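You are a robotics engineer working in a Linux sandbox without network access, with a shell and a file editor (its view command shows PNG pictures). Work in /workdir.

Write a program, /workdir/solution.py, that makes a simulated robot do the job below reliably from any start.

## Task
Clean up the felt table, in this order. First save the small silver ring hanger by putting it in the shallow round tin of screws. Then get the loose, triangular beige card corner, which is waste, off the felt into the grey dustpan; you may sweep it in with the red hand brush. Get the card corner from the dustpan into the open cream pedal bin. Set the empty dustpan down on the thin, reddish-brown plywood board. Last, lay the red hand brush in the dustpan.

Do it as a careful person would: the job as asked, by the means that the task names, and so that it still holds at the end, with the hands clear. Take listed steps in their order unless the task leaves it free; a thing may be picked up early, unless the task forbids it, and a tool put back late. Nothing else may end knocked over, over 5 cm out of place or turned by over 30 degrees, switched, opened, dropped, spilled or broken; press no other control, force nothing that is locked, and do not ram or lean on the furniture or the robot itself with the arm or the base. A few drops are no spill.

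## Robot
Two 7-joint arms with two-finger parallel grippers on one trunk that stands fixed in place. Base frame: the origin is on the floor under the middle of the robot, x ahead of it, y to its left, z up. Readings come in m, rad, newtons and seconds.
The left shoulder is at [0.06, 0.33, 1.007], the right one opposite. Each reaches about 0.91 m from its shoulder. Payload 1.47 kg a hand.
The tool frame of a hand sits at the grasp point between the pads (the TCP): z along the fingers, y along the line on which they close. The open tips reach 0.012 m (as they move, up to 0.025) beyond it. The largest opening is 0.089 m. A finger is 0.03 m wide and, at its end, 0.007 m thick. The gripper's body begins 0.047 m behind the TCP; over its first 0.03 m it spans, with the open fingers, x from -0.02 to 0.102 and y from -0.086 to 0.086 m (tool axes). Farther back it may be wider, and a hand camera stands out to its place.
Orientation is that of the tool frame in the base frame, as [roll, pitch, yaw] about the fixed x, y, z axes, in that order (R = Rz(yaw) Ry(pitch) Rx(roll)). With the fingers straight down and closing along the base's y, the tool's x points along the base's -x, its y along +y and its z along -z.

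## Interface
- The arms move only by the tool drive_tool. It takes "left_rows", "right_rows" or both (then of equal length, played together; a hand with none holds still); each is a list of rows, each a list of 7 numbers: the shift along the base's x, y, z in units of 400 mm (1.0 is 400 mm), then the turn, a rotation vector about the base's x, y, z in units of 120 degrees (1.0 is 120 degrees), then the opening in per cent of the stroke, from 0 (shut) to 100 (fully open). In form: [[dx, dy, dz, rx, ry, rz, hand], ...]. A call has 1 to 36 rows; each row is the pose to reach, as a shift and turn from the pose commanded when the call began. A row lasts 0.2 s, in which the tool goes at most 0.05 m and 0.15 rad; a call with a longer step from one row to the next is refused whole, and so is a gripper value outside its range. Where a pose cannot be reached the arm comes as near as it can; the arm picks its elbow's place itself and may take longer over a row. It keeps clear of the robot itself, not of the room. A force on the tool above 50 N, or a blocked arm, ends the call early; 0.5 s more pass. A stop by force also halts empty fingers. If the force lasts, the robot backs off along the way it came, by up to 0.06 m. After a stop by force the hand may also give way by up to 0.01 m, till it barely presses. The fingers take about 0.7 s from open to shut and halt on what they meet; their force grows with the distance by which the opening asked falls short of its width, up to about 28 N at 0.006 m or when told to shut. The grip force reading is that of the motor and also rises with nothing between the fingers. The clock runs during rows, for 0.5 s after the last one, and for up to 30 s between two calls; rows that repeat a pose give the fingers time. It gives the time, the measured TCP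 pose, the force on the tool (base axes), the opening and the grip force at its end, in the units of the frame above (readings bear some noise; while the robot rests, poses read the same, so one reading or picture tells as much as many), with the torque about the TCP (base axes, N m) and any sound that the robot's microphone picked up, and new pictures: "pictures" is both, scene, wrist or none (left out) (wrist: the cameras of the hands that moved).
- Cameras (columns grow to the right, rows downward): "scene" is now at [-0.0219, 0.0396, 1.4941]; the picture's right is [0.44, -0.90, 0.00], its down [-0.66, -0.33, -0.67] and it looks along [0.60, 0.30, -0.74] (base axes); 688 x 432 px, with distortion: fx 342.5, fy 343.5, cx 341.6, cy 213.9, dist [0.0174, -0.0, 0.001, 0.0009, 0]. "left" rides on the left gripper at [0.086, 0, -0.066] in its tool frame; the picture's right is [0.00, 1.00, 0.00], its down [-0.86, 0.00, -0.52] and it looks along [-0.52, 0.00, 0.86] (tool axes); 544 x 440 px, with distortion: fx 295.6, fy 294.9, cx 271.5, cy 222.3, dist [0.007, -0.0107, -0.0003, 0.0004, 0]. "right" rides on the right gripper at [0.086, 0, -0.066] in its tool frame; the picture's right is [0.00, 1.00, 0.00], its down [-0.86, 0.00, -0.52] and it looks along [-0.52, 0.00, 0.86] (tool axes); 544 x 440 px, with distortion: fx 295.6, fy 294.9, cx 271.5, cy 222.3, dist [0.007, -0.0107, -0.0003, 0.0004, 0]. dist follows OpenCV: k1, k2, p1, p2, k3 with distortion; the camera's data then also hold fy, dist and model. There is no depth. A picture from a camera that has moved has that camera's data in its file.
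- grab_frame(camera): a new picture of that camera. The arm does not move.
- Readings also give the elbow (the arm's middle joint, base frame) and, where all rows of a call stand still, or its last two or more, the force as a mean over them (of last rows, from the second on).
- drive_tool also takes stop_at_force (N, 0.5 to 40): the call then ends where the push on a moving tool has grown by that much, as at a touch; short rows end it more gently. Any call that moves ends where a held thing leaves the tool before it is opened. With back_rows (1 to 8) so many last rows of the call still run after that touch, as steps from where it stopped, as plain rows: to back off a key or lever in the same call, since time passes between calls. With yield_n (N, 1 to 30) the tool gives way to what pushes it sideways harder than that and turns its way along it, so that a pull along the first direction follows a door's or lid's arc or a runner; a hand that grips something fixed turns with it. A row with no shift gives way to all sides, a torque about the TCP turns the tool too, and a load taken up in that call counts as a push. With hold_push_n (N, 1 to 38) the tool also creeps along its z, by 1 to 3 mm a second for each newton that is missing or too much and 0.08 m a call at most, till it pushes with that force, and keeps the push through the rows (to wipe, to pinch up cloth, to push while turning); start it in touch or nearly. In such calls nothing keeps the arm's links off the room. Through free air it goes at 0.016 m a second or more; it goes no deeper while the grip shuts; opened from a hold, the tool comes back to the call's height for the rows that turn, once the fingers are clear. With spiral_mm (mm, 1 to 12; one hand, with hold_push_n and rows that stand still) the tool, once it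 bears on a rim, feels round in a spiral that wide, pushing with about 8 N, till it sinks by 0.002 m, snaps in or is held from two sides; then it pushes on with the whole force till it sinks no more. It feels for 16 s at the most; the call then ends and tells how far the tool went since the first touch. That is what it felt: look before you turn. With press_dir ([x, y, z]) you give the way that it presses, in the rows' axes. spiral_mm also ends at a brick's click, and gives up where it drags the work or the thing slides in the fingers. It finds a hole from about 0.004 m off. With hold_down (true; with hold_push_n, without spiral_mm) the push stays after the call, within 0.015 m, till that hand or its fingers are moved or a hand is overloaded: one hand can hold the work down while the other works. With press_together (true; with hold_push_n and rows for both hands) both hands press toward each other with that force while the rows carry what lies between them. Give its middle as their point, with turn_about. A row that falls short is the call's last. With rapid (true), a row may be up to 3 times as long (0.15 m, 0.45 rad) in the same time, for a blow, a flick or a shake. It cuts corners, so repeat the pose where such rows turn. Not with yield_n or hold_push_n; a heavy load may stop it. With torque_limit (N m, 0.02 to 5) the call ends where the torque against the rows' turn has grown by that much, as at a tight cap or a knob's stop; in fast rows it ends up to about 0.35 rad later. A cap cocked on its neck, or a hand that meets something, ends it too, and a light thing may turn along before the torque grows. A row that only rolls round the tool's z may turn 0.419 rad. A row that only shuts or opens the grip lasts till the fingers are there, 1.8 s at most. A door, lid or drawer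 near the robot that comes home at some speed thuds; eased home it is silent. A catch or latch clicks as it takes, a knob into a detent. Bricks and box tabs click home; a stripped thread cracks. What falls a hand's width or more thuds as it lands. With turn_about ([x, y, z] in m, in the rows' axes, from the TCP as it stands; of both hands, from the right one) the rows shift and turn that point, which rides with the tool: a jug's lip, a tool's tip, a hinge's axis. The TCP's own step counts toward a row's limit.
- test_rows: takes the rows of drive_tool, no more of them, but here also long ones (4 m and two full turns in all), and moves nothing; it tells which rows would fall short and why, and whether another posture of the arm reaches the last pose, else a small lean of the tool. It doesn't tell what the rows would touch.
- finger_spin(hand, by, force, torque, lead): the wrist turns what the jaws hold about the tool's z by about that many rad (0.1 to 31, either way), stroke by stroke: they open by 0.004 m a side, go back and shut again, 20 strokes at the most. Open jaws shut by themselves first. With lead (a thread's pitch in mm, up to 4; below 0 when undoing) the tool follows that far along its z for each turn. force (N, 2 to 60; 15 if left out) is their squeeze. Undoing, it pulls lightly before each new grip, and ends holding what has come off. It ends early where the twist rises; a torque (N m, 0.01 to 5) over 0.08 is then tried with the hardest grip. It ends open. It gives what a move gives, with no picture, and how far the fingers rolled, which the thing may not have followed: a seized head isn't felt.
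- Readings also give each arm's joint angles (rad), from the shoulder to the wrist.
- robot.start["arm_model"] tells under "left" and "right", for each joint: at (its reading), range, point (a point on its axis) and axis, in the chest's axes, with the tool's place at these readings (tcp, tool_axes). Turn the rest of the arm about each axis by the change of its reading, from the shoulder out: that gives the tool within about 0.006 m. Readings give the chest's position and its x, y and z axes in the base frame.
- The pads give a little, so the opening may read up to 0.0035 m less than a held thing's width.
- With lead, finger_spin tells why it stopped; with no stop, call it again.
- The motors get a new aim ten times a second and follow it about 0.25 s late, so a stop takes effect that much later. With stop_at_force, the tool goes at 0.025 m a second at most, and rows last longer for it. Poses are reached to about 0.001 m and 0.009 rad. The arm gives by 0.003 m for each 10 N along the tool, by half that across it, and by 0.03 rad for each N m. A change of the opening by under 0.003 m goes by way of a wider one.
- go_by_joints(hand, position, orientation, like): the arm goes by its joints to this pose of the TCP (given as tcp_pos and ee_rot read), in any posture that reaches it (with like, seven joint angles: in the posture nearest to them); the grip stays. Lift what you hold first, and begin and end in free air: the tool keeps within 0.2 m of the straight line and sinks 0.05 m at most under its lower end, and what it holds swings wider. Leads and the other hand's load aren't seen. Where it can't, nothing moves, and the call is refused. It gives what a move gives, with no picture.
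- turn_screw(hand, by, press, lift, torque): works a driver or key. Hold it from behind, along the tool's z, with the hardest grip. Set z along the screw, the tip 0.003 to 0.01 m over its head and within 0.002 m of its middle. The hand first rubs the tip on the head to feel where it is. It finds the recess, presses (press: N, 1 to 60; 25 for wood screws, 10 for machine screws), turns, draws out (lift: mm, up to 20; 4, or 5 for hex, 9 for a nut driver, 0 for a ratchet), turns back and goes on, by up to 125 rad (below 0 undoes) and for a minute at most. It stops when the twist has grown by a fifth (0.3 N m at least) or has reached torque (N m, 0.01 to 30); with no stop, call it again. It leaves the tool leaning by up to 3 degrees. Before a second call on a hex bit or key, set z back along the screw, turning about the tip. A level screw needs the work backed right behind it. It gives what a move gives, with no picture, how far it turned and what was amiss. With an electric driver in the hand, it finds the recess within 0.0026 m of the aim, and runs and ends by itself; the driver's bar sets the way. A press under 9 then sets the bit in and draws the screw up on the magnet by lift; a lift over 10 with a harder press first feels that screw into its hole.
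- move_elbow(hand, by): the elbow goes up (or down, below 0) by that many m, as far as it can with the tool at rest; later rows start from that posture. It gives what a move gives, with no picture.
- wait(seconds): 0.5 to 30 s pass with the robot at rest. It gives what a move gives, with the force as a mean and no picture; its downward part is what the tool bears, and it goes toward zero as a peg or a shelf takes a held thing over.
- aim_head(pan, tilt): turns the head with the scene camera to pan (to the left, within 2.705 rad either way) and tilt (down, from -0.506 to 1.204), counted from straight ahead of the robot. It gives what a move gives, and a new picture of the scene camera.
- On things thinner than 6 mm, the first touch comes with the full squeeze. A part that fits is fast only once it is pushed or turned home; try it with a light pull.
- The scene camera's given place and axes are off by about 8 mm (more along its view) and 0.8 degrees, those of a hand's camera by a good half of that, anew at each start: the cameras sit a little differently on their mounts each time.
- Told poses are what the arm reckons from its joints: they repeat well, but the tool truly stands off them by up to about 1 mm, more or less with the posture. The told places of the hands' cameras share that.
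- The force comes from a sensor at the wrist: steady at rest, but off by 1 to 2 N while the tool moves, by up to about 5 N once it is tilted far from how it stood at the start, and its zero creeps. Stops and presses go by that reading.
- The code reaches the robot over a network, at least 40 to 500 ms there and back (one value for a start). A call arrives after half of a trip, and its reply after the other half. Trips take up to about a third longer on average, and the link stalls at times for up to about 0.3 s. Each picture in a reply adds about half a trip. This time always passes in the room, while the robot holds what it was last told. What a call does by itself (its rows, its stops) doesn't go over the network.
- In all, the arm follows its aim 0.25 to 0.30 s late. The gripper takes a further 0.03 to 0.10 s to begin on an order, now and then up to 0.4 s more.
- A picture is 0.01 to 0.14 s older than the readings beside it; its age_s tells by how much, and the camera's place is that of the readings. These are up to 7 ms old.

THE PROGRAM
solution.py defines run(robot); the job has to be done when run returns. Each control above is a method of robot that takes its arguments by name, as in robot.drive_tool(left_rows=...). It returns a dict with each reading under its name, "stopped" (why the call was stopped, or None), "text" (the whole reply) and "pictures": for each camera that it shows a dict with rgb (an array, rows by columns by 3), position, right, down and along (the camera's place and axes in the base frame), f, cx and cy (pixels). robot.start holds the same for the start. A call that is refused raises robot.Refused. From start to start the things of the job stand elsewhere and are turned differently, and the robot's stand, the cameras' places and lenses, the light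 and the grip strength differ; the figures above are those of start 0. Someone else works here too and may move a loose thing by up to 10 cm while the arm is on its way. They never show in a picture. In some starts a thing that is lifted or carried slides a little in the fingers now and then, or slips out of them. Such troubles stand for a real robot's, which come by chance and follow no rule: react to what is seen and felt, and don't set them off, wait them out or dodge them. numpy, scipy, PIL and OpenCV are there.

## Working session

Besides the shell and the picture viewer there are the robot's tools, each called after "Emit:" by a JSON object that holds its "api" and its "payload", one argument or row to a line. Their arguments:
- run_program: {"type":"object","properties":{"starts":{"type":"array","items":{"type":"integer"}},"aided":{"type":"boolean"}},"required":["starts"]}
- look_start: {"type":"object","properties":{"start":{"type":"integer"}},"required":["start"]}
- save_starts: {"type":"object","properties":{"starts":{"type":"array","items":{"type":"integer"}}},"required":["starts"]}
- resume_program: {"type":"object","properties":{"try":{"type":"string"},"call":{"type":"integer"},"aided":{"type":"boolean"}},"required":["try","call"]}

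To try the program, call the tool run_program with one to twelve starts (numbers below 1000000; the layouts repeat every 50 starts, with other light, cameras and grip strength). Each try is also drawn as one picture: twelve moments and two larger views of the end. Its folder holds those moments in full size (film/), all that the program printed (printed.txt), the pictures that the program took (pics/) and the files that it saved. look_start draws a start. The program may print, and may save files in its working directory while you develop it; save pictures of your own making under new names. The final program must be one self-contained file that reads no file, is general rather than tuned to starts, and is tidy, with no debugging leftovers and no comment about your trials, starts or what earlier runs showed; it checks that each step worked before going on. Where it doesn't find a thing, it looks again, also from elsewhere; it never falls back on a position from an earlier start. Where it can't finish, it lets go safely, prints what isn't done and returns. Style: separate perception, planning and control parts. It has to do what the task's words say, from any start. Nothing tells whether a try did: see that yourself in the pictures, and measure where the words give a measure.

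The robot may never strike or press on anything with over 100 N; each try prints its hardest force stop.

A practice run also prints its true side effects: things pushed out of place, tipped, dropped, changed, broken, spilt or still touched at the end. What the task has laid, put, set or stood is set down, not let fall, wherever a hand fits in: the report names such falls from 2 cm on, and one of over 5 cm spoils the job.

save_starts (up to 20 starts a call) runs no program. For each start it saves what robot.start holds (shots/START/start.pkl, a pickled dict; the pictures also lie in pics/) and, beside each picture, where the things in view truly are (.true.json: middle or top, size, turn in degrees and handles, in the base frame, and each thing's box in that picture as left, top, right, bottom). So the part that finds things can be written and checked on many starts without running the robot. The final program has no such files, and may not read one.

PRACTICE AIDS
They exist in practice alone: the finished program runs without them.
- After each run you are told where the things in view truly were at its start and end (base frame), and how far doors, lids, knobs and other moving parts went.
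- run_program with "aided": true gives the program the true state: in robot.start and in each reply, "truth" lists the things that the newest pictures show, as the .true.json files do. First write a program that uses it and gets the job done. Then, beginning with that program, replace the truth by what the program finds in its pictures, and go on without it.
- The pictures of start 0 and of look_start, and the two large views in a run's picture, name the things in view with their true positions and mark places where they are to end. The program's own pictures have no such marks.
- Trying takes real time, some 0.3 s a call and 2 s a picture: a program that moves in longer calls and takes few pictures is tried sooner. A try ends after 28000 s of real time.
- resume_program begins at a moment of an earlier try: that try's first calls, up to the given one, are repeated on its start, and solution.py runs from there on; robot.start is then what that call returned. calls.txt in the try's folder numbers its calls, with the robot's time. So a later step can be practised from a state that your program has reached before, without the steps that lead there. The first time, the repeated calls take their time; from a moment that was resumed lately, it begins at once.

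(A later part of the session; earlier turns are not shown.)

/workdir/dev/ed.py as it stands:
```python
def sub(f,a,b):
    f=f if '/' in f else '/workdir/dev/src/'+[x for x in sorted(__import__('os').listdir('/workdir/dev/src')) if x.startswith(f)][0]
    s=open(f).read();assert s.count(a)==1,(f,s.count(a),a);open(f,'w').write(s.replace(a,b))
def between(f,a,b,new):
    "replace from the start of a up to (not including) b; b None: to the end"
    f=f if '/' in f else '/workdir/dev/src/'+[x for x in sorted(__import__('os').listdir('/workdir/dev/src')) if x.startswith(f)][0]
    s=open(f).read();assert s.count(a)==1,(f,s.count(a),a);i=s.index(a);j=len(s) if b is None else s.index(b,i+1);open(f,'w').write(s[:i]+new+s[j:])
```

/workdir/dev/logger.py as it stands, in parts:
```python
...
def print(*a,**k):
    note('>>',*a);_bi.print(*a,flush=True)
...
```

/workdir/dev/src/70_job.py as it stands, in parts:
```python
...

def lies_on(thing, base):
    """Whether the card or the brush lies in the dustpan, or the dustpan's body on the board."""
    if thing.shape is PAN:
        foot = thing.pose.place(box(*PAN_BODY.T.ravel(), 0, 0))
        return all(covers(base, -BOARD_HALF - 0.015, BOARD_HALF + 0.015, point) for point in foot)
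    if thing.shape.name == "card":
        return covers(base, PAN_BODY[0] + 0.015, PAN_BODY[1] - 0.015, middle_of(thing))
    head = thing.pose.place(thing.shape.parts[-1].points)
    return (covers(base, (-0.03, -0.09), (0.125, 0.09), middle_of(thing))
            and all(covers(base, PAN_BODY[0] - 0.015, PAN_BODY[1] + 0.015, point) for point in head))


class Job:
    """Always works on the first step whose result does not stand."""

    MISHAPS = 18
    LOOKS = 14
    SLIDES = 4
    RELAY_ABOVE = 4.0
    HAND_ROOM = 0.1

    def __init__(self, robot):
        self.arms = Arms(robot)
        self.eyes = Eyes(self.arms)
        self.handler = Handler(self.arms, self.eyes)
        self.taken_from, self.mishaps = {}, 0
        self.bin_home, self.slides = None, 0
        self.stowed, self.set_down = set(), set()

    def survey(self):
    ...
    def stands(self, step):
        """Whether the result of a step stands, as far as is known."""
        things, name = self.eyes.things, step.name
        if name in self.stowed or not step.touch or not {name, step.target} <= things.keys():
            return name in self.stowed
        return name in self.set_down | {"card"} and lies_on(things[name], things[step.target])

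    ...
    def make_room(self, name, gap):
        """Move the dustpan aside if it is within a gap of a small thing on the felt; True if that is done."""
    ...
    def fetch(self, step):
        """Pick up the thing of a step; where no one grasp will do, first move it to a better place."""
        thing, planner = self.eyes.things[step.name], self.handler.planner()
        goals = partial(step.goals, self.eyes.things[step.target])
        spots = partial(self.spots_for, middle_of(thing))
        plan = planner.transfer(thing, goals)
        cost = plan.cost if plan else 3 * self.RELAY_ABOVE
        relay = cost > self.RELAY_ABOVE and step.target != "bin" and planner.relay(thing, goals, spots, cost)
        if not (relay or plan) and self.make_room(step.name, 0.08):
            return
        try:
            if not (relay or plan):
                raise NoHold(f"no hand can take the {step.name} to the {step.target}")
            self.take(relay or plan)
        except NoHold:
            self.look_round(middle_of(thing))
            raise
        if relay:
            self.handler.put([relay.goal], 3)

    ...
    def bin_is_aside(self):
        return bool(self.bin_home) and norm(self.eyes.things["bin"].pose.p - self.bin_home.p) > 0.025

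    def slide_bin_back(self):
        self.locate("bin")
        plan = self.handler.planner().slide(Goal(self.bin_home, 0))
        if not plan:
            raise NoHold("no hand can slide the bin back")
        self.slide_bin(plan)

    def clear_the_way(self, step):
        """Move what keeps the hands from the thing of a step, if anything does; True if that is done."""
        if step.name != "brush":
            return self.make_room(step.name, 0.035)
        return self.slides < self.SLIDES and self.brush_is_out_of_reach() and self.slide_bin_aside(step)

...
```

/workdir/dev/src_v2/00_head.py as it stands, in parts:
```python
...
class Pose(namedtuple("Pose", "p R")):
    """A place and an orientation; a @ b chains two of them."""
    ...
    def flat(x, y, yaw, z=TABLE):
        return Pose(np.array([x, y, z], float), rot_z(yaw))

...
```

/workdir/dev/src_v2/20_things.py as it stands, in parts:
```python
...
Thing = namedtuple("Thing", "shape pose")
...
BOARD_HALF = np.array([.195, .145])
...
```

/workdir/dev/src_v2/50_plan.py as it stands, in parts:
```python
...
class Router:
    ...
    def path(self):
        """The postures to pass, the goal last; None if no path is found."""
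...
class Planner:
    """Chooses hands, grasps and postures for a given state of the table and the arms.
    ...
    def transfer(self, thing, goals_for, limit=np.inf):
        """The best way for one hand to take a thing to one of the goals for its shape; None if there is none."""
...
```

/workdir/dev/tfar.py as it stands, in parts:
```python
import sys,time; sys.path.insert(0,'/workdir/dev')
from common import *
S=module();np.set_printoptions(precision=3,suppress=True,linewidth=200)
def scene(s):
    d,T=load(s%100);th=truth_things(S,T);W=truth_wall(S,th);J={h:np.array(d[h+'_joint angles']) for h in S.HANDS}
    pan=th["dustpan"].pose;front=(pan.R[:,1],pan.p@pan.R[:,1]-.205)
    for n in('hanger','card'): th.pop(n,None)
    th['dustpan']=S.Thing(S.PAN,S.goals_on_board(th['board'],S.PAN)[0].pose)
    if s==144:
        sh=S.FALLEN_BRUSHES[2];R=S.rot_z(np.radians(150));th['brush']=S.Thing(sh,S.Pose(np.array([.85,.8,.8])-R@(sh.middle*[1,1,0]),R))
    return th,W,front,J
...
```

Emit:
{"api": "run_program", "payload": {
  "starts": [440,441,442,443,444,445,446,447,448,449,450,451]
}}

```text
start 440: the program ran to its end; ended at 344 s after 197 calls; force stops 0; side effects: none; picture: runs/056_start440/film.png
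truly, at the start (base frame, m): picture hanger middle [0.489, 0.28, 0.807], turned 0.0 degrees; screw tin middle [0.493, -0.137, 0.807], turned -90.0 degrees; card corner middle [0.264, -0.204, 0.813], turned 21.0 degrees; dustpan middle [0.37, 0.188, 0.832], turned -90.0 degrees; pedal bin middle [0.318, 0.545, 0.972], turned -80.0 degrees; plywood backing board middle [0.761, 0.257, 0.802], turned -177.0 degrees; hand brush middle [0.621, 0.645, 0.839], turned 174.0 degrees; pedal bin lid middle [0.464, 0.572, 1.274], turned to 94.0 degrees (shut 0.0, open 94.0)
truly, at the end (base frame, m): picture hanger middle [0.499, -0.139, 0.813], turned -53.0 degrees; screw tin middle [0.493, -0.137, 0.807], turned -90.0 degrees; dustpan middle [0.758, 0.256, 0.836], turned -176.0 degrees; pedal bin middle [0.318, 0.545, 0.972], turned -80.0 degrees; plywood backing board middle [0.761, 0.257, 0.802], turned -177.0 degrees; hand brush middle [0.746, 0.237, 0.846], turned 139.0 degrees; pedal bin lid middle [0.464, 0.572, 1.274], turned to 94.0 degrees (shut 0.0, open 94.0); pedal middle [0.17, 0.518, 0.839], turned to -0.0 degrees (shut 0.0, open 6.0)
truly, parts that move: pedal bin lid turns from 0 (shut) to 94 (open) degrees: 94 at the start, 94 to 94 on the way, 94 at the end; pedal turns from 0 (shut) to 6 (open) degrees: -0 at the start, -0 to -0 on the way, -0 at the end; stapler base turns from 170 (shut) to 0 (open) degrees: 0.2 at the start, 0.2 to 0.2 on the way, 0.2 at the end; stapler handle turns from 0 (shut) to 8 (open) degrees: -0 at the start, -0 to -0 on the way, -0 at the end
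Trying again: the way down is not free.
Trying again: the card slipped out of the fingers.
The table is cleaned up.

start 441: the program ran to its end; ended at 284 s after 156 calls; force stops 0; side effects: none; picture: runs/056_start441/film.png
truly, at the start (base frame, m): picture hanger middle [0.539, 0.33, 0.807], turned 0.0 degrees; screw tin middle [0.612, -0.052, 0.807], turned 62.0 degrees; card corner middle [0.465, -0.108, 0.813], turned 166.0 degrees; dustpan middle [0.42, 0.238, 0.832], turned -90.0 degrees; pedal bin middle [0.412, 0.606, 0.972], turned 144.0 degrees; plywood backing board middle [0.775, 0.306, 0.802], turned 93.0 degrees; hand brush middle [0.872, 0.656, 0.839], turned 10.0 degrees; pedal bin lid middle [0.325, 0.486, 1.274], turned to 94.0 degrees (shut 0.0, open 94.0)
truly, at the end (base frame, m): picture hanger middle [0.614, -0.053, 0.811], turned -86.0 degrees; screw tin middle [0.612, -0.052, 0.807], turned 62.0 degrees; dustpan middle [0.772, 0.304, 0.836], turned 94.0 degrees; pedal bin middle [0.412, 0.606, 0.972], turned 144.0 degrees; plywood backing board middle [0.775, 0.306, 0.802], turned 93.0 degrees; hand brush middle [0.721, 0.353, 0.847], turned 21.0 degrees; pedal bin lid middle [0.325, 0.486, 1.274], turned to 94.0 degrees (shut 0.0, open 94.0)
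truly, parts that move: pedal bin lid turns from 0 (shut) to 94 (open) degrees: 94 at the start, 94 to 94 on the way, 94 at the end; stapler handle turns from 0 (shut) to 8 (open) degrees: -0 at the start, -0 to -0 on the way, -0 at the end; pedal turns from 0 (shut) to 6 (open) degrees: -0 at the start, -0 to -0 on the way, -0 at the end; stapler base turns from 170 (shut) to 0 (open) degrees: 0.2 at the start, 0.2 to 0.2 on the way, 0.2 at the end
The table is cleaned up.

start 442: the program ran to its end; ended at 243 s after 150 calls; force stops 0; side effects: none; picture: runs/056_start442/film.png
truly, at the start (base frame, m): picture hanger middle [0.589, 0.38, 0.807], turned 0.0 degrees; screw tin middle [0.662, 0.062, 0.807], turned -102.0 degrees; card corner middle [0.305, -0.032, 0.813], turned -69.0 degrees; dustpan middle [0.47, 0.288, 0.832], turned -90.0 degrees; pedal bin middle [0.397, 0.644, 0.972], turned -173.0 degrees; plywood backing board middle [0.8, 0.35, 0.802], turned -90.0 degrees; hand brush middle [0.957, 0.695, 0.839], turned -165.0 degrees; pedal bin lid middle [0.415, 0.497, 1.274], turned to 94.0 degrees (shut 0.0, open 94.0)
truly, at the end (base frame, m): screw tin middle [0.662, 0.062, 0.807], turned -102.0 degrees; dustpan middle [0.8, 0.351, 0.836], turned 90.0 degrees; pedal bin middle [0.397, 0.644, 0.972], turned -173.0 degrees; plywood backing board middle [0.8, 0.35, 0.802], turned -90.0 degrees; hand brush middle [0.848, 0.386, 0.846], turned -179.0 degrees; pedal bin lid middle [0.415, 0.497, 1.274], turned to 94.0 degrees (shut 0.0, open 94.0)
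truly, parts that move: pedal bin lid turns from 0 (shut) to 94 (open) degrees: 94 at the start, 94 to 94 on the way, 94 at the end; stapler handle turns from 0 (shut) to 8 (open) degrees: -0 at the start, -0 to -0 on the way, -0 at the end; pedal turns from 0 (shut) to 6 (open) degrees: -0 at the start, -0 to -0 on the way, -0 at the end; stapler base turns from 170 (shut) to 0 (open) degrees: 0.2 at the start, 0.2 to 0.2 on the way, 0.2 at the end
The table is cleaned up.

start 443: the program ran to its end; ended at 253 s after 145 calls; force stops 0; side effects: none; picture: runs/056_start443/film.png
truly, at the start (base frame, m): picture hanger middle [0.539, 0.33, 0.807], turned 0.0 degrees; screw tin middle [0.486, -0.131, 0.807], turned -112.0 degrees; card corner middle [0.266, -0.175, 0.813], turned -85.0 degrees; dustpan middle [0.42, 0.238, 0.832], turned -90.0 degrees; pedal bin middle [0.338, 0.602, 0.972], turned -177.0 degrees; plywood backing board middle [0.797, 0.298, 0.802], turned 83.0 degrees; hand brush middle [0.933, 0.705, 0.839], turned -176.0 degrees; pedal bin lid middle [0.344, 0.454, 1.274], turned to 94.0 degrees (shut 0.0, open 94.0)
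truly, at the end (base frame, m): picture hanger middle [0.492, -0.135, 0.813], turned -62.0 degrees; screw tin middle [0.486, -0.131, 0.807], turned -112.0 degrees; dustpan middle [0.791, 0.301, 0.836], turned 85.0 degrees; pedal bin middle [0.338, 0.602, 0.972], turned -177.0 degrees; plywood backing board middle [0.797, 0.298, 0.802], turned 83.0 degrees; hand brush middle [0.846, 0.328, 0.846], turned 159.0 degrees; pedal bin lid middle [0.344, 0.454, 1.274], turned to 94.0 degrees (shut 0.0, open 94.0)
truly, parts that move: pedal bin lid turns from 0 (shut) to 94 (open) degrees: 94 at the start, 94 to 94 on the way, 94 at the end; stapler base turns from 170 (shut) to 0 (open) degrees: 0.2 at the start, 0.2 to 0.2 on the way, 0.2 at the end; stapler handle turns from 0 (shut) to 8 (open) degrees: -0 at the start, -0 to -0 on the way, -0 at the end; pedal turns from 0 (shut) to 6 (open) degrees: -0 at the start, -0 to -0 on the way, -0 at the end
The table is cleaned up.

start 444: the program ran to its end; ended at 248 s after 132 calls; force stops 0; side effects: none; picture: runs/056_start444/film.png
truly, at the start (base frame, m): picture hanger middle [0.539, 0.43, 0.807], turned 0.0 degrees; screw tin middle [0.554, 0.015, 0.807], turned -119.0 degrees; card corner middle [0.443, -0.131, 0.813], turned -171.0 degrees; dustpan middle [0.42, 0.338, 0.832], turned -90.0 degrees; pedal bin middle [0.332, 0.684, 0.972], turned 177.0 degrees; plywood backing board middle [0.766, 0.429, 0.802], turned 88.0 degrees; hand brush middle [0.816, 0.737, 0.839], turned 156.0 degrees; pedal bin lid middle [0.325, 0.536, 1.274], turned to 94.0 degrees (shut 0.0, open 94.0)
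truly, at the end (base frame, m): picture hanger middle [0.56, 0.014, 0.813], turned -62.0 degrees; screw tin middle [0.554, 0.015, 0.807], turned -119.0 degrees; dustpan middle [0.766, 0.431, 0.836], turned 89.0 degrees; plywood backing board middle [0.766, 0.429, 0.802], turned 88.0 degrees; hand brush middle [0.788, 0.456, 0.846], turned 134.0 degrees; pedal bin lid middle [0.325, 0.536, 1.274], turned to 94.0 degrees (shut 0.0, open 94.0)
truly, parts that move: pedal bin lid turns from 0 (shut) to 94 (open) degrees: 94 at the start, 94 to 94 on the way, 94 at the end; stapler base turns from 170 (shut) to 0 (open) degrees: 0.2 at the start, 0.2 to 0.2 on the way, 0.2 at the end; pedal turns from 0 (shut) to 6 (open) degrees: -0 at the start, -0 to -0 on the way, -0 at the end; stapler handle turns from 0 (shut) to 8 (open) degrees: -0 at the start, -0 to -0 on the way, -0 at the end
The table is cleaned up.

start 445: the program ran to its end; ended at 216 s after 121 calls; force stops 0; side effects: none; picture: runs/056_start445/film.png
truly, at the start (base frame, m): picture hanger middle [0.489, 0.38, 0.807], turned 0.0 degrees; screw tin middle [0.516, 0.046, 0.807], turned 90.0 degrees; card corner middle [0.278, 0.047, 0.813], turned 51.0 degrees; dustpan middle [0.37, 0.288, 0.832], turned -90.0 degrees; pedal bin middle [0.288, 0.646, 0.972], turned 2.0 degrees; plywood backing board middle [0.726, 0.391, 0.802], turned 1.0 degrees; hand brush middle [0.851, 0.671, 0.839], turned -127.0 degrees
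truly, at the end (base frame, m): picture hanger middle [0.519, 0.047, 0.811], turned -54.0 degrees; screw tin middle [0.516, 0.046, 0.807], turned 90.0 degrees; dustpan middle [0.72, 0.388, 0.836], turned -179.0 degrees; pedal bin middle [0.288, 0.646, 0.972], turned 2.0 degrees; plywood backing board middle [0.726, 0.391, 0.802], turned 1.0 degrees; hand brush middle [0.702, 0.373, 0.846], turned 136.0 degrees; pedal bin lid middle [0.282, 0.794, 1.274], turned to 94.0 degrees (shut 0.0, open 94.0); pedal middle [0.294, 0.496, 0.839], turned to -0.0 degrees (shut 0.0, open 6.0)
truly, parts that move: pedal turns from 0 (shut) to 6 (open) degrees: -0 at the start, -0 to -0 on the way, -0 at the end; stapler base turns from 170 (shut) to 0 (open) degrees: 0.2 at the start, 0.2 to 0.2 on the way, 0.2 at the end; stapler handle turns from 0 (shut) to 8 (open) degrees: -0 at the start, -0 to -0 on the way, -0 at the end; pedal bin lid turns from 0 (shut) to 94 (open) degrees: 94 at the start, 94 to 94 on the way, 94 at the end
The table is cleaned up.

start 446: the program ran to its end; ended at 583 s after 356 calls; force stops 0; side effects: none; picture: runs/056_start446/film.png
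truly, at the start (base frame, m): picture hanger middle [0.64, 0.13, 0.807], turned 0.0 degrees; screw tin middle [0.592, -0.213, 0.807], turned 72.0 degrees; card corner middle [0.357, -0.211, 0.813], turned -168.0 degrees; dustpan middle [0.52, 0.038, 0.832], turned -90.0 degrees; pedal bin middle [0.495, 0.414, 0.972], turned -160.0 degrees; plywood backing board middle [0.871, 0.096, 0.802], turned -91.0 degrees; hand brush middle [1.053, 0.453, 0.839], turned -167.0 degrees; pedal bin lid middle [0.547, 0.275, 1.274], turned to 94.0 degrees (shut 0.0, open 94.0)
truly, at the end (base frame, m): picture hanger middle [0.598, -0.224, 0.814], turned -71.0 degrees; screw tin middle [0.592, -0.213, 0.807], turned 72.0 degrees; card corner middle [0.5, 0.42, 0.837], turned -108.0 degrees; dustpan middle [0.911, 0.126, 0.836], turned -88.0 degrees; pedal bin middle [0.499, 0.41, 0.972], turned -158.0 degrees; plywood backing board middle [0.871, 0.096, 0.802], turned -91.0 degrees; pedal bin lid middle [0.553, 0.272, 1.274], turned to 94.0 degrees (shut 0.0, open 94.0); pedal middle [0.443, 0.549, 0.839], turned to -0.0 degrees (shut 0.0, open 6.0)
truly, parts that move: pedal bin lid turns from 0 (shut) to 94 (open) degrees: 94 at the start, 94 to 94 on the way, 94 at the end; pedal turns from 0 (shut) to 6 (open) degrees: -0 at the start, -0 to -0 on the way, -0 at the end; stapler base turns from 170 (shut) to 0 (open) degrees: 0.2 at the start, 0.2 to 0.2 on the way, 0.2 at the end; stapler handle turns from 0 (shut) to 8 (open) degrees: -0 at the start, -0 to -0 on the way, -0 at the end
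Trying again: the hand met something.
Trying again: the hanger is not where it was.
Trying again: something has moved.
Trying again: no hand can take the dustpan to the board.
Trying again: no hand can take the dustpan to the board.
Trying again: no hand can take the dustpan to the board.
Trying again: no hand can take the dustpan to the board.
Trying again: no hand can take the dustpan to the board.
Trying again: no hand can take the dustpan to the board.
Trying again: no hand can take the dustpan to the board.
Trying again: no hand can take the dustpan to the board.
Trying again: no hand can take the dustpan to the board.
Trying again: no hand can take the dustpan to the board.
Trying again: no hand can take the dustpan to the board.
Trying again: no hand can take the dustpan to the board.
Trying again: no hand can take the dustpan to the board.
Trying again: no hand can take the dustpan to the board.
Stopping: no hand can take the dustpan to the board, and too much has gone wrong.
Not done: set the dustpan down on the board.
Not done: lay the brush in the dustpan.

start 447: the program ran to its end; ended at 253 s after 131 calls; force stops 0; side effects: none; picture: runs/056_start447/film.png
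truly, at the start (base frame, m): picture hanger middle [0.489, 0.38, 0.807], turned 0.0 degrees; screw tin middle [0.492, 0.035, 0.807], turned -179.0 degrees; card corner middle [0.32, -0.036, 0.813], turned 24.0 degrees; dustpan middle [0.37, 0.288, 0.832], turned -90.0 degrees; pedal bin middle [0.324, 0.643, 0.972], turned -100.0 degrees; plywood backing board middle [0.7, 0.35, 0.802], turned -90.0 degrees; hand brush middle [0.867, 0.615, 0.839], turned 175.0 degrees
truly, at the end (base frame, m): picture hanger middle [0.496, 0.04, 0.813], turned -48.0 degrees; screw tin middle [0.492, 0.035, 0.807], turned -179.0 degrees; dustpan middle [0.7, 0.351, 0.836], turned 90.0 degrees; pedal bin middle [0.324, 0.643, 0.972], turned -100.0 degrees; plywood backing board middle [0.7, 0.35, 0.802], turned -90.0 degrees; hand brush middle [0.752, 0.385, 0.846], turned 179.0 degrees; pedal bin lid middle [0.47, 0.616, 1.274], turned to 94.0 degrees (shut 0.0, open 94.0); pedal middle [0.176, 0.67, 0.839], turned to -0.0 degrees (shut 0.0, open 6.0)
truly, parts that move: stapler base turns from 170 (shut) to 0 (open) degrees: 0.2 at the start, 0.2 to 0.2 on the way, 0.2 at the end; pedal bin lid turns from 0 (shut) to 94 (open) degrees: 94 at the start, 94 to 94 on the way, 94 at the end; pedal turns from 0 (shut) to 6 (open) degrees: -0 at the start, -0 to -0 on the way, -0 at the end; stapler handle turns from 0 (shut) to 8 (open) degrees: -0 at the start, -0 to -0 on the way, -0 at the end
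The table is cleaned up.

start 448: the program ran to its end; ended at 243 s after 120 calls; force stops 0; side effects: none; picture: runs/056_start448/film.png
truly, at the start (base frame, m): picture hanger middle [0.489, 0.48, 0.807], turned 0.0 degrees; screw tin middle [0.531, 0.06, 0.807], turned 139.0 degrees; card corner middle [0.415, 0.149, 0.813], turned -81.0 degrees; dustpan middle [0.37, 0.388, 0.832], turned -90.0 degrees; pedal bin middle [0.279, 0.742, 0.972], turned 95.0 degrees; plywood backing board middle [0.766, 0.584, 0.802], turned 102.0 degrees; hand brush middle [0.647, 0.876, 0.839], turned 174.0 degrees
truly, at the end (base frame, m): picture hanger middle [0.533, 0.063, 0.814], turned -40.0 degrees; screw tin middle [0.531, 0.06, 0.807], turned 139.0 degrees; dustpan middle [0.771, 0.584, 0.836], turned 102.0 degrees; pedal bin middle [0.279, 0.742, 0.972], turned 95.0 degrees; plywood backing board middle [0.766, 0.584, 0.802], turned 102.0 degrees; hand brush middle [0.781, 0.605, 0.846], turned 147.0 degrees; pedal bin lid middle [0.132, 0.73, 1.274], turned to 94.0 degrees (shut 0.0, open 94.0)
truly, parts that move: stapler handle turns from 0 (shut) to 8 (open) degrees: -0 at the start, -0 to -0 on the way, -0 at the end; stapler base turns from 170 (shut) to 0 (open) degrees: 0.2 at the start, 0.2 to 0.2 on the way, 0.2 at the end; pedal turns from 0 (shut) to 6 (open) degrees: -0 at the start, -0 to -0 on the way, -0 at the end; pedal bin lid turns from 0 (shut) to 94 (open) degrees: 94 at the start, 94 to 94 on the way, 94 at the end
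The table is cleaned up.

start 449: the program ran to its end; ended at 267 s after 150 calls; force stops 0; side effects: none; picture: runs/056_start449/film.png
truly, at the start (base frame, m): picture hanger middle [0.539, 0.33, 0.807], turned 0.0 degrees; screw tin middle [0.62, -0.063, 0.807], turned -85.0 degrees; card corner middle [0.268, -0.229, 0.813], turned -173.0 degrees; dustpan middle [0.42, 0.238, 0.832], turned -90.0 degrees; pedal bin middle [0.41, 0.616, 0.972], turned -179.0 degrees; plywood backing board middle [0.743, 0.371, 0.802], turned 91.0 degrees; hand brush middle [0.689, 0.659, 0.839], turned -159.0 degrees; pedal bin lid middle [0.412, 0.468, 1.274], turned to 94.0 degrees (shut 0.0, open 94.0)
truly, at the end (base frame, m): picture hanger middle [0.619, -0.063, 0.813], turned 31.0 degrees; screw tin middle [0.62, -0.063, 0.807], turned -85.0 degrees; dustpan middle [0.742, 0.369, 0.836], turned 92.0 degrees; pedal bin middle [0.41, 0.616, 0.972], turned -179.0 degrees; plywood backing board middle [0.743, 0.371, 0.802], turned 91.0 degrees; hand brush middle [0.775, 0.406, 0.845], turned 131.0 degrees; pedal bin lid middle [0.412, 0.468, 1.274], turned to 94.0 degrees (shut 0.0, open 94.0)
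truly, parts that move: pedal bin lid turns from 0 (shut) to 94 (open) degrees: 94 at the start, 94 to 94 on the way, 94 at the end; stapler base turns from 170 (shut) to 0 (open) degrees: 0.2 at the start, 0.2 to 0.2 on the way, 0.2 at the end; stapler handle turns from 0 (shut) to 8 (open) degrees: -0 at the start, -0 to -0 on the way, -0 at the end; pedal turns from 0 (shut) to 6 (open) degrees: -0 at the start, -0 to -0 on the way, -0 at the end
Trying again: the way down is not free.
The table is cleaned up.

start 450: the program ran to its end; ended at 410 s after 212 calls; force stops 0; side effects: none; picture: runs/056_start450/film.png
truly, at the start (base frame, m): picture hanger middle [0.69, 0.18, 0.807], turned 0.0 degrees; screw tin middle [0.669, -0.216, 0.807], turned 58.0 degrees; card corner middle [0.406, -0.177, 0.813], turned -137.0 degrees; dustpan middle [0.57, 0.088, 0.832], turned -90.0 degrees; pedal bin middle [0.527, 0.447, 0.972], turned 156.0 degrees; plywood backing board middle [0.9, 0.15, 0.802], turned -90.0 degrees; hand brush middle [0.959, 0.549, 0.839], turned 154.0 degrees; pedal bin lid middle [0.468, 0.311, 1.274], turned to 94.0 degrees (shut 0.0, open 94.0)
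truly, at the end (base frame, m): screw tin middle [0.669, -0.216, 0.807], turned 58.0 degrees; card corner middle [0.591, 0.478, 0.837], turned -4.0 degrees; dustpan middle [0.883, 0.174, 0.836], turned -89.0 degrees; pedal bin middle [0.538, 0.442, 0.972], turned 159.0 degrees; plywood backing board middle [0.9, 0.15, 0.802], turned -90.0 degrees; hand brush middle [0.933, 0.121, 0.847], turned 177.0 degrees; pedal bin lid middle [0.486, 0.303, 1.274], turned to 94.0 degrees (shut 0.0, open 94.0)
truly, parts that move: pedal bin lid turns from 0 (shut) to 94 (open) degrees: 94 at the start, 94 to 94 on the way, 94 at the end; stapler base turns from 170 (shut) to 0 (open) degrees: 0.2 at the start, 0.2 to 0.2 on the way, 0.2 at the end; stapler handle turns from 0 (shut) to 8 (open) degrees: -0 at the start, -0 to -0 on the way, -0 at the end; pedal turns from 0 (shut) to 6 (open) degrees: -0 at the start, -0 to -0 on the way, -0 at the end
The table is cleaned up.

start 451: the program ran to its end; ended at 259 s after 138 calls; force stops 0; side effects: none; picture: runs/056_start451/film.png
truly, at the start (base frame, m): picture hanger middle [0.489, 0.38, 0.807], turned 0.0 degrees; screw tin middle [0.467, 0.003, 0.807], turned -64.0 degrees; card corner middle [0.43, -0.116, 0.813], turned -42.0 degrees; dustpan middle [0.37, 0.288, 0.832], turned -90.0 degrees; pedal bin middle [0.332, 0.667, 0.972], turned -108.0 degrees; plywood backing board middle [0.7, 0.35, 0.802], turned -90.0 degrees; hand brush middle [0.822, 0.647, 0.839], turned -7.0 degrees
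truly, at the end (base frame, m): screw tin middle [0.467, 0.003, 0.807], turned -64.0 degrees; dustpan middle [0.696, 0.348, 0.836], turned 91.0 degrees; pedal bin middle [0.332, 0.667, 0.972], turned -108.0 degrees; plywood backing board middle [0.7, 0.35, 0.802], turned -90.0 degrees; hand brush middle [0.679, 0.365, 0.846], turned 46.0 degrees; pedal bin lid middle [0.472, 0.62, 1.274], turned to 94.0 degrees (shut 0.0, open 94.0)
truly, parts that move: stapler base turns from 170 (shut) to 0 (open) degrees: 0.2 at the start, 0.2 to 0.2 on the way, 0.2 at the end; pedal bin lid turns from 0 (shut) to 94 (open) degrees: 94 at the start, 94 to 94 on the way, 94 at the end; pedal turns from 0 (shut) to 6 (open) degrees: -0 at the start, -0 to -0 on the way, -0 at the end; stapler handle turns from 0 (shut) to 8 (open) degrees: -0 at the start, -0 to -0 on the way, -0 at the end
The table is cleaned up.
```

View /workdir/runs/056_start446/film.png

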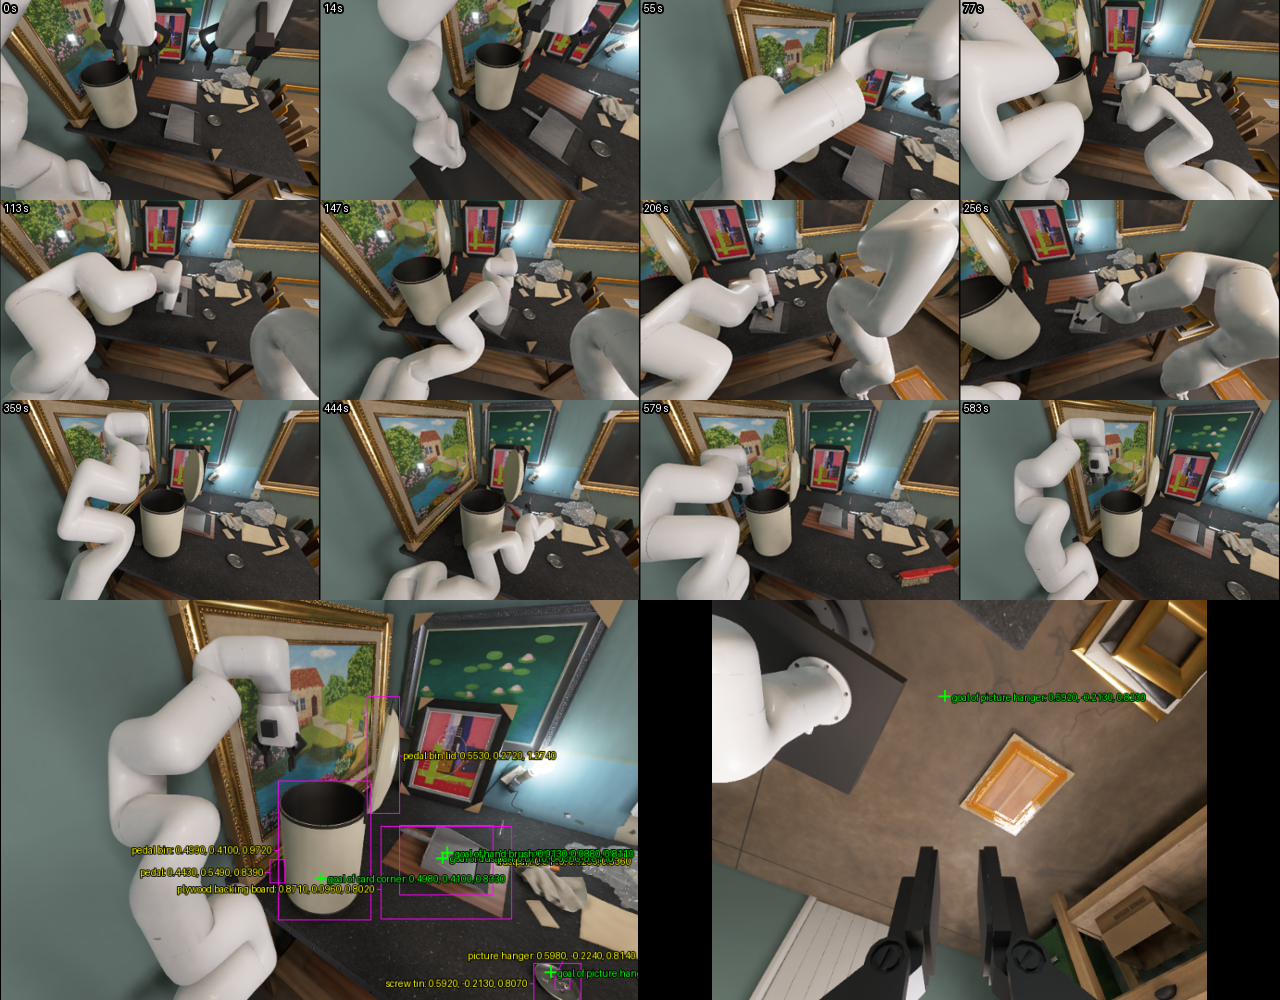

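```bash
cd /workdir/runs/056_start446; ls; head -5 calls.txt | cut -c1-200; grep -n "grab_frame\|aim_head" calls.txt | cut -c1-70 | tr '\n' ';' | cut -c1-3500; ls pics/*.png | tr '\n' ' ' | sed 's/pics\///g'
```

```text
calls.txt
film
film.png
pics
printed.txt
solution.py
1 1.9 s aim_head
2 3.7 s aim_head
3 5.5 s aim_head
4 14.4 s go_by_joints
5 16.1 s go_by_joints
1:1 1.9 s aim_head;2:2 3.7 s aim_head;3:3 5.5 s aim_head;12:12 25.9 s aim_head;17:17 39.0 s grab_frame;24:24 50.9 s grab_frame;37:37 72.9 s grab_frame;39:39 74.6 s grab_frame;40:40 76.7 s aim_head;44:44 81.5 s grab_frame;56:56 101.5 s grab_frame;58:58 105.9 s grab_frame;67:67 125.1 s grab_frame;74:74 135.2 s grab_frame;76:76 139.7 s grab_frame;82:82 148.5 s grab_frame;84:84 153.4 s grab_frame;88:88 160.1 s grab_frame;89:89 162.2 s aim_head;92:92 166.2 s grab_frame;97:97 172.4 s grab_frame;99:99 176.9 s grab_frame;104:104 186.0 s grab_frame;106:106 191.1 s grab_frame;110:110 198.1 s grab_frame;113:113 201.2 s grab_frame;115:115 205.7 s grab_frame;125:125 224.6 s grab_frame;127:127 229.6 s grab_frame;131:131 236.3 s grab_frame;143:143 256.2 s grab_frame;145:145 260.4 s grab_frame;153:153 274.0 s grab_frame;155:155 282.3 s grab_frame;159:159 290.8 s grab_frame;171:171 311.0 s grab_frame;175:175 316.8 s grab_frame;184:184 333.7 s grab_frame;186:186 337.9 s grab_frame;192:192 357.3 s grab_frame;193:193 359.2 s aim_head;211:211 394.9 s grab_frame;213:213 399.4 s grab_frame;234:234 437.0 s grab_frame;236:236 444.1 s grab_frame;251:251 472.7 s grab_frame;254:254 475.3 s grab_frame;257:257 477.8 s grab_frame;260:260 480.4 s grab_frame;263:263 482.8 s grab_frame;266:266 485.3 s grab_frame;269:269 487.8 s grab_frame;272:272 490.4 s grab_frame;275:275 492.9 s grab_frame;278:278 495.5 s grab_frame;281:281 498.0 s grab_frame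;284:284 500.7 s grab_frame;287:287 503.1 s grab_frame;290:290 505.7 s grab_frame;293:293 508.3 s grab_frame;296:296 510.9 s grab_frame;299:299 513.4 s grab_frame;302:302 515.9 s grab_frame;305:305 518.6 s grab_frame;308:308 521.0 s grab_frame;311:311 523.5 s grab_frame;314:314 526.0 s grab_frame;317:317 528.5 s grab_frame;320:320 531.0 s grab_frame;323:323 533.5 s grab_frame;326:326 536.0 s grab_frame;329:329 538.5 s grab_frame;332:332 541.1 s grab_frame;335:335 543.7 s grab_frame;338:338 546.3 s grab_frame;347:347 558.3 s grab_frame;349:349 562.5 s grab_frame;355:355 581.0 s grab_frame;356:356 582.6 s aim_head;
000_left.png 000_right.png 000_scene.png 001_scene.png 002_scene.png 003_scene.png 014_scene.png 020_left.png 029_left.png 046_right.png 048_right.png 049_scene.png 053_right.png 069_left.png 072_left.png 083_left.png 091_left.png 094_left.png 101_left.png 103_left.png 108_left.png 109_scene.png 112_left.png 118_left.png 120_left.png 126_left.png 128_left.png 133_left.png 136_left.png 139_left.png 150_left.png 153_left.png 157_left.png 171_right.png 173_right.png 182_right.png 184_right.png 189_right.png 202_left.png 206_left.png 216_left.png 218_left.png 225_left.png 226_scene.png 245_left.png 248_left.png 270_left.png 273_left.png 289_left.png 292_left.png 295_left.png 298_left.png 301_left.png 304_left.png 307_left.png 310_left.png 314_left.png 317_left.png 320_left.png 323_left.png 326_left.png 329_left.png 332_left.png 335_left.png 338_left.png 341_left.png 344_left.png 348_left.png 351_left.png 354_left.png 357_left.png 360_left.png 363_left.png 366_left.png 369_left.png 372_left.png 375_left.png 378_left.png 388_left.png 390_left.png 397_left.png 398_scene.png 
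```

```bash
cd /workdir/runs/056_start446; python3 -c "
import cv2,numpy as np
n=['184_right','189_right','206_left','270_left','273_left','292_left']
I=[cv2.putText(cv2.imread('pics/%s.png'%k),k,(5,20),0,.7,(0,255,255),2) for k in n]
cv2.imwrite('/tmp/m.png',cv2.resize(np.vstack([np.hstack(I[:3]),np.hstack(I[3:])]),None,fx=.8,fy=.8,interpolation=cv2.INTER_AREA))"; sed -n 228,252p calls.txt | tr '\n' ';'; cat pics/189_right.json | head -c 600; ls pics | grep true | head -3
```

```text
228 428.2 s go_by_joints;229 430.5 s go_by_joints;230 432.0 s go_by_joints;231 434.2 s go_by_joints;232 435.4 s go_by_joints;233 436.8 s go_by_joints;234 437.0 s grab_frame;235 443.9 s drive_tool;236 444.1 s grab_frame;237 448.0 s drive_tool;238 449.5 s go_by_joints;239 451.1 s go_by_joints;240 452.6 s go_by_joints;241 454.2 s go_by_joints;242 458.0 s drive_tool;243 460.6 s drive_tool;244 462.6 s drive_tool;245 464.7 s drive_tool;246 466.2 s drive_tool;247 467.6 s go_by_joints;248 469.8 s go_by_joints;249 471.1 s go_by_joints;250 472.5 s go_by_joints;251 472.7 s grab_frame;252 474.1 s drive_tool;{"position": [0.7645, -0.0547, 1.0629], "right": [1.0, -0.01, 0.0], "down": [-0.0097, -0.9712, -0.2383], "along": [0.0023, 0.2383, -0.9712], "f": 295.6, "cx": 271.5, "cy": 222.3, "fy": 294.9, "dist": [0.007, -0.0107, -0.0003, 0.0004, 0], "model": "radial", "age_s": 0.093}
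```

View /tmp/m.png

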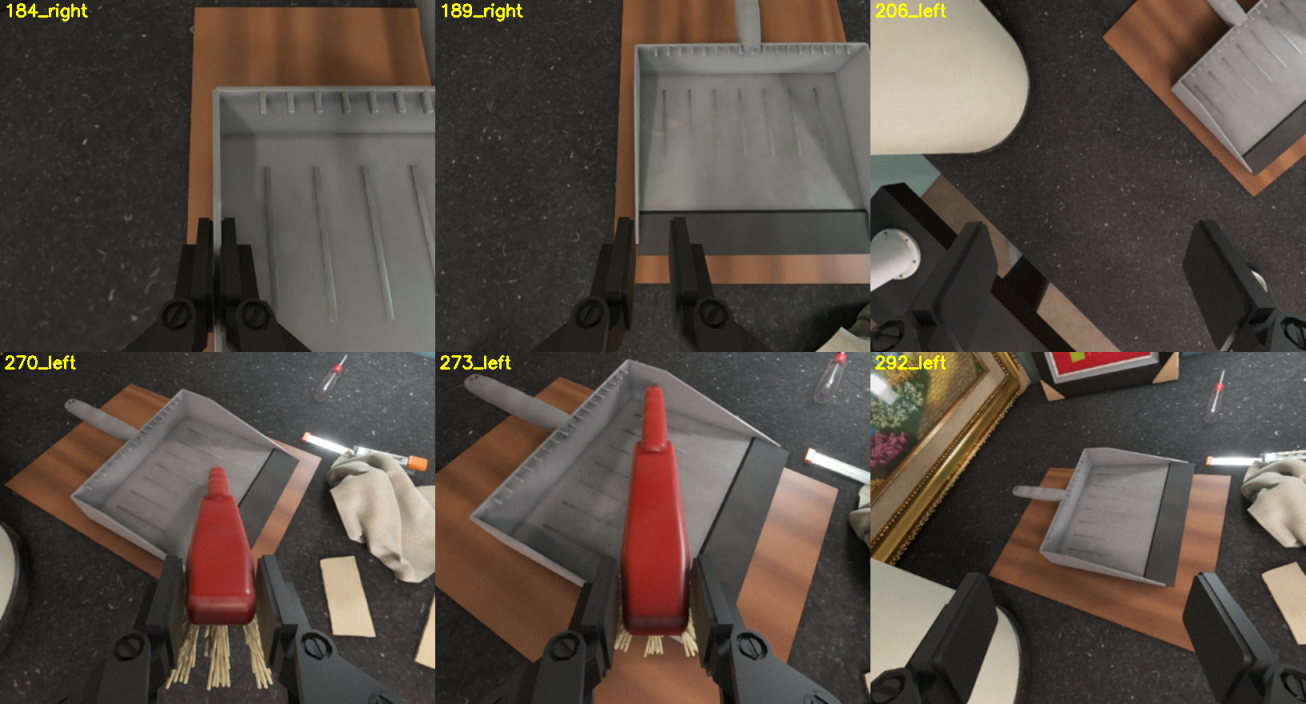

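```bash
cd /workdir/dev; python3 - <<'EOF'
import sys; sys.path.insert(0,'/workdir/dev')
from ed import *
sub('70','''def lies_on(thing, base):
    """Whether the card or the brush lies in the dustpan, or the dustpan's body on the board."""''','''def lies_on(thing, base, overhang):
    """Whether the card or the brush lies in the dustpan, or the dustpan's body on the board but for an overhang."""''')
sub('70','-BOARD_HALF - 0.015, BOARD_HALF + 0.015, point)','-BOARD_HALF - overhang, BOARD_HALF + overhang, point)')
sub('70','lies_on(things[name], things[step.target])','lies_on(things[name], things[step.target], self.overhang)')
sub('70','''    HAND_ROOM = 0.1
''','''    HAND_ROOM = 0.1
    NEAT_OVERHANG, SAFE_OVERHANG = 0.015, 0.06
''')
sub('70','''        self.bin_home, self.slides = None, 0
''','''        self.bin_home, self.slides, self.overhang = None, 0, self.NEAT_OVERHANG
''')
sub('70','''        if not (relay or plan) and self.make_room(step.name, 0.08):''','''        if not (relay or plan) and (self.make_room(step.name, 0.08) or self.make_do(step)):''')
sub('70','''    def clear_the_way(self, step):''','''    def make_do(self, step):
        """Deal with a dustpan that has to be set down again but is out of reach; True if something helps."""
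        things = self.eyes.things
        if step.name != "dustpan" or step.name not in self.set_down:
            return False
        if lies_on(things["dustpan"], things["board"], self.SAFE_OVERHANG):
            print("The dustpan rests on the board but overhangs it, and no hand can set it straight.")
            self.overhang = self.SAFE_OVERHANG
            return True
        if self.bin_is_aside():
            self.slide_bin_back()
            return True
        return False

    def clear_the_way(self, step):''')
EOF
awk 'length>120' src/*.py; cat > tpan.py <<'EOF'
from tfar import *
from functools import partial
for s in (46,0):
    th,W,front,J=scene(s);bd=th['board'].pose
    th['brush']=S.Thing(S.BRUSH,S.Pose.flat(.45,-.15,0))
    for dx,dy in ((.04,.03),(.07,0),(.1,0),(.07,-.07),(0,-.1)):
      for yaw in (-np.pi/2,np.pi/2):
        th['dustpan']=S.Thing(S.PAN,S.Pose.flat(bd.p[0]+dx,bd.p[1]+dy,yaw,.804));P=S.Planner(th,W,front,J)
        a=P.transfer(th['dustpan'],partial(S.goals_on_board,th['board']));b=P.transfer(th['brush'],partial(S.brush_goals_in_pan,th['dustpan']))
        print(s,dx,dy,round(yaw,1),'safe',S.lies_on(th['dustpan'],th['board'],.06),'reseat',a and round(a.cost,1),'brush',b and round(b.cost,1),flush=True)
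EOF
OMP_NUM_THREADS=1 timeout 200 python3 tpan.py; cd ../runs; ls 056_start440/pics/*.png | sed 's/.*pics\///' | tr '\n' ' '; grep -n "grab_frame\|aim_head" 056_start440/calls.txt | cut -d: -f2 | cut -d' ' -f1,2 | tr '\n' ';'
```

```text
46 0.04 0.03 -1.6 safe True reseat None brush 1.9
46 0.04 0.03 1.6 safe True reseat None brush 1.9
46 0.07 0 -1.6 safe True reseat None brush 2.7
46 0.07 0 1.6 safe True reseat None brush 2.1
46 0.1 0 -1.6 safe False reseat None brush 2.8
46 0.1 0 1.6 safe False reseat None brush 2.8
46 0.07 -0.07 -1.6 safe True reseat None brush 2.7
46 0.07 -0.07 1.6 safe True reseat None brush 2.3
46 0 -0.1 -1.6 safe False reseat 0.8 brush 1.2
46 0 -0.1 1.6 safe True reseat 2.1 brush 1.7
0 0.04 0.03 -1.6 safe True reseat None brush 2.0
0 0.04 0.03 1.6 safe True reseat None brush 2.0
0 0.07 0 -1.6 safe True reseat None brush 3.0
0 0.07 0 1.6 safe True reseat None brush 2.5
0 0.1 0 -1.6 safe False reseat None brush 3.3
0 0.1 0 1.6 safe False reseat None brush 3.2
0 0.07 -0.07 -1.6 safe True reseat None brush 3.0
0 0.07 -0.07 1.6 safe True reseat None brush 3.0
0 0 -0.1 -1.6 safe False reseat None brush 1.4
0 0 -0.1 1.6 safe True reseat 4.1 brush 1.6
000_left.png 000_right.png 000_scene.png 001_scene.png 002_scene.png 003_scene.png 024_scene.png 029_left.png 032_left.png 040_left.png 043_left.png 048_left.png 054_left.png 075_right.png 078_right.png 086_right.png 089_right.png 093_right.png 111_left.png 114_left.png 124_left.png 130_left.png 132_left.png 140_left.png 143_left.png 147_left.png 155_left.png 157_left.png 169_left.png 171_left.png 175_left.png 182_left.png 184_left.png 192_left.png 193_scene.png 195_left.png 196_scene.png 201_left.png 205_left.png 208_left.png 213_left.png 214_scene.png 216_left.png 217_scene.png 221_left.png 229_scene.png 1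 2.1;2 3.9;3 5.7;20 38.4;24 49.8;26 53.9;33 64.6;35 69.3;39 75.5;44 81.7;61 106.9;63 111.2;70 124.1;72 128.1;76 134.4;91 158.9;93 163.3;101 179.5;106 187.6;108 192.9;115 204.5;117 208.8;121 216.2;128 225.5;130 229.7;140 245.8;142 249.7;146 255.9;152 264.1;154 268.2;161 279.6;162 281.3;164 285.3;165 286.6;170 294.1;174 300.8;176 308.0;181 317.7;182 319.1;184 323.2;185 324.6;189 331.6;196 343.6;
```

View /workdir/runs/056_start440/film.png

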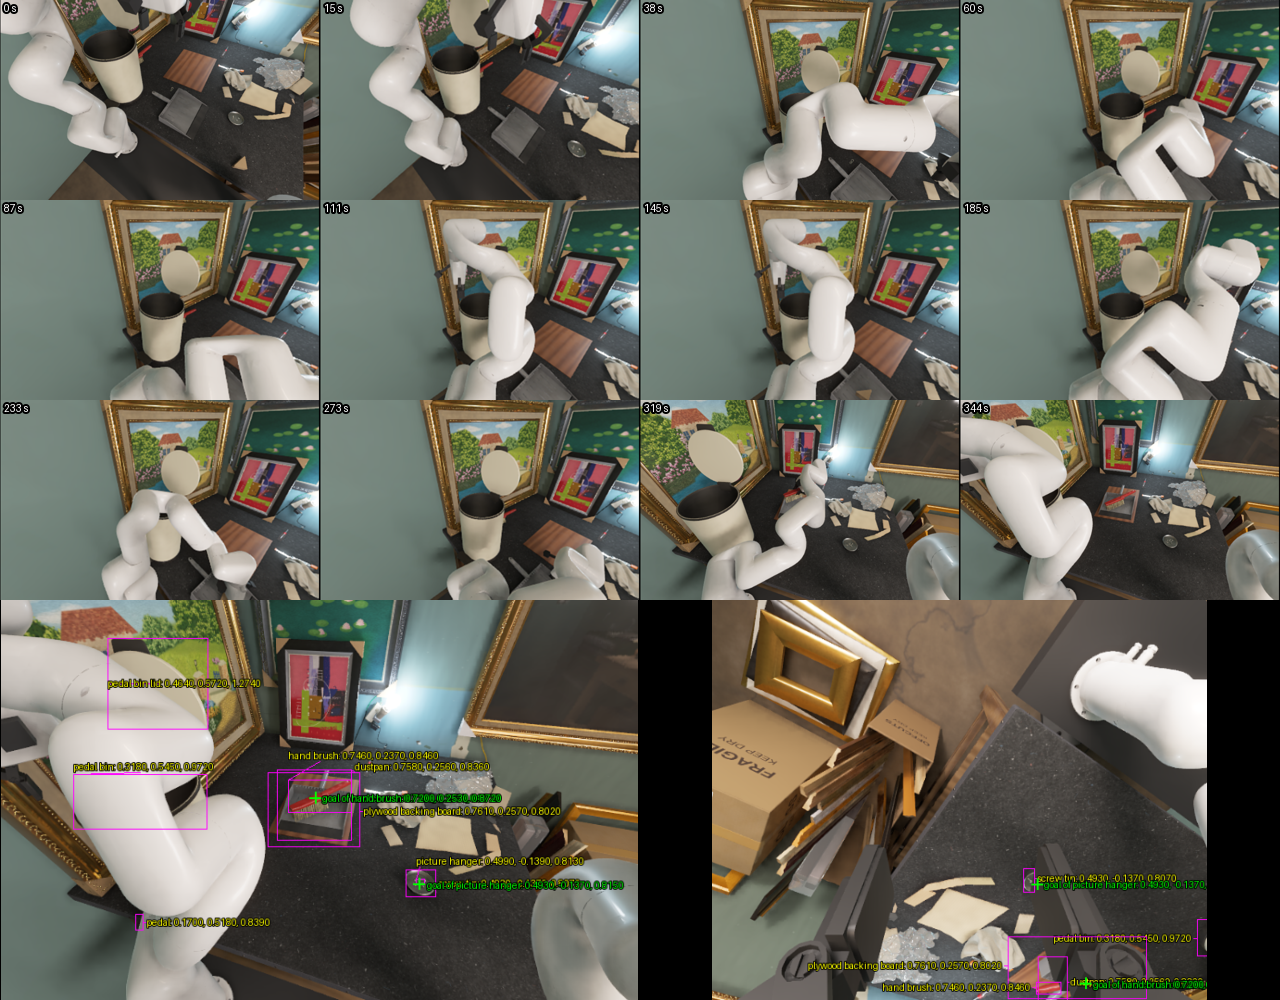

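```bash
cd /workdir/dev; python3 - <<'EOF'
import sys; sys.path.insert(0,'/workdir/dev')
from ed import *
between('70','    def make_do(self, step):','    def clear_the_way(','''    def make_do(self, step):
        """Deal with a dustpan that has to be set down again but is out of reach; True if something helps."""
        things = self.eyes.things
        if step.name != "dustpan" or step.name not in self.set_down:
            return False
        if self.bin_is_aside():
            self.slide_bin_back()
        elif lies_on(things["dustpan"], things["board"], self.STABLE_OVERHANG):
            print("The dustpan rests on the board but overhangs it, and no hand can set it straight.")
            self.overhang = self.STABLE_OVERHANG
        else:
            return False
        return True

''')
sub('70','NEAT_OVERHANG, SAFE_OVERHANG = 0.015, 0.06','NEAT_OVERHANG, STABLE_OVERHANG = 0.015, 0.095')
EOF
cd ../runs; python3 -c "
import cv2,numpy as np
n=[('440',k) for k in ['111_left','114_left','124_left','130_left','132_left','140_left','143_left','147_left']]+[('446',k) for k in ['020_left','029_left','046_right','048_right']]
I=[cv2.putText(cv2.imread('056_start%s/pics/%s.png'%k),' '.join(k),(5,24),0,.9,(0,255,255),2) for k in n]
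cv2.imwrite('/tmp/m.png',cv2.resize(np.vstack([np.hstack(I[i:i+4]) for i in (0,4,8)]),None,fx=.6,fy=.6,interpolation=cv2.INTER_AREA))"
```

```text
(no output)
```

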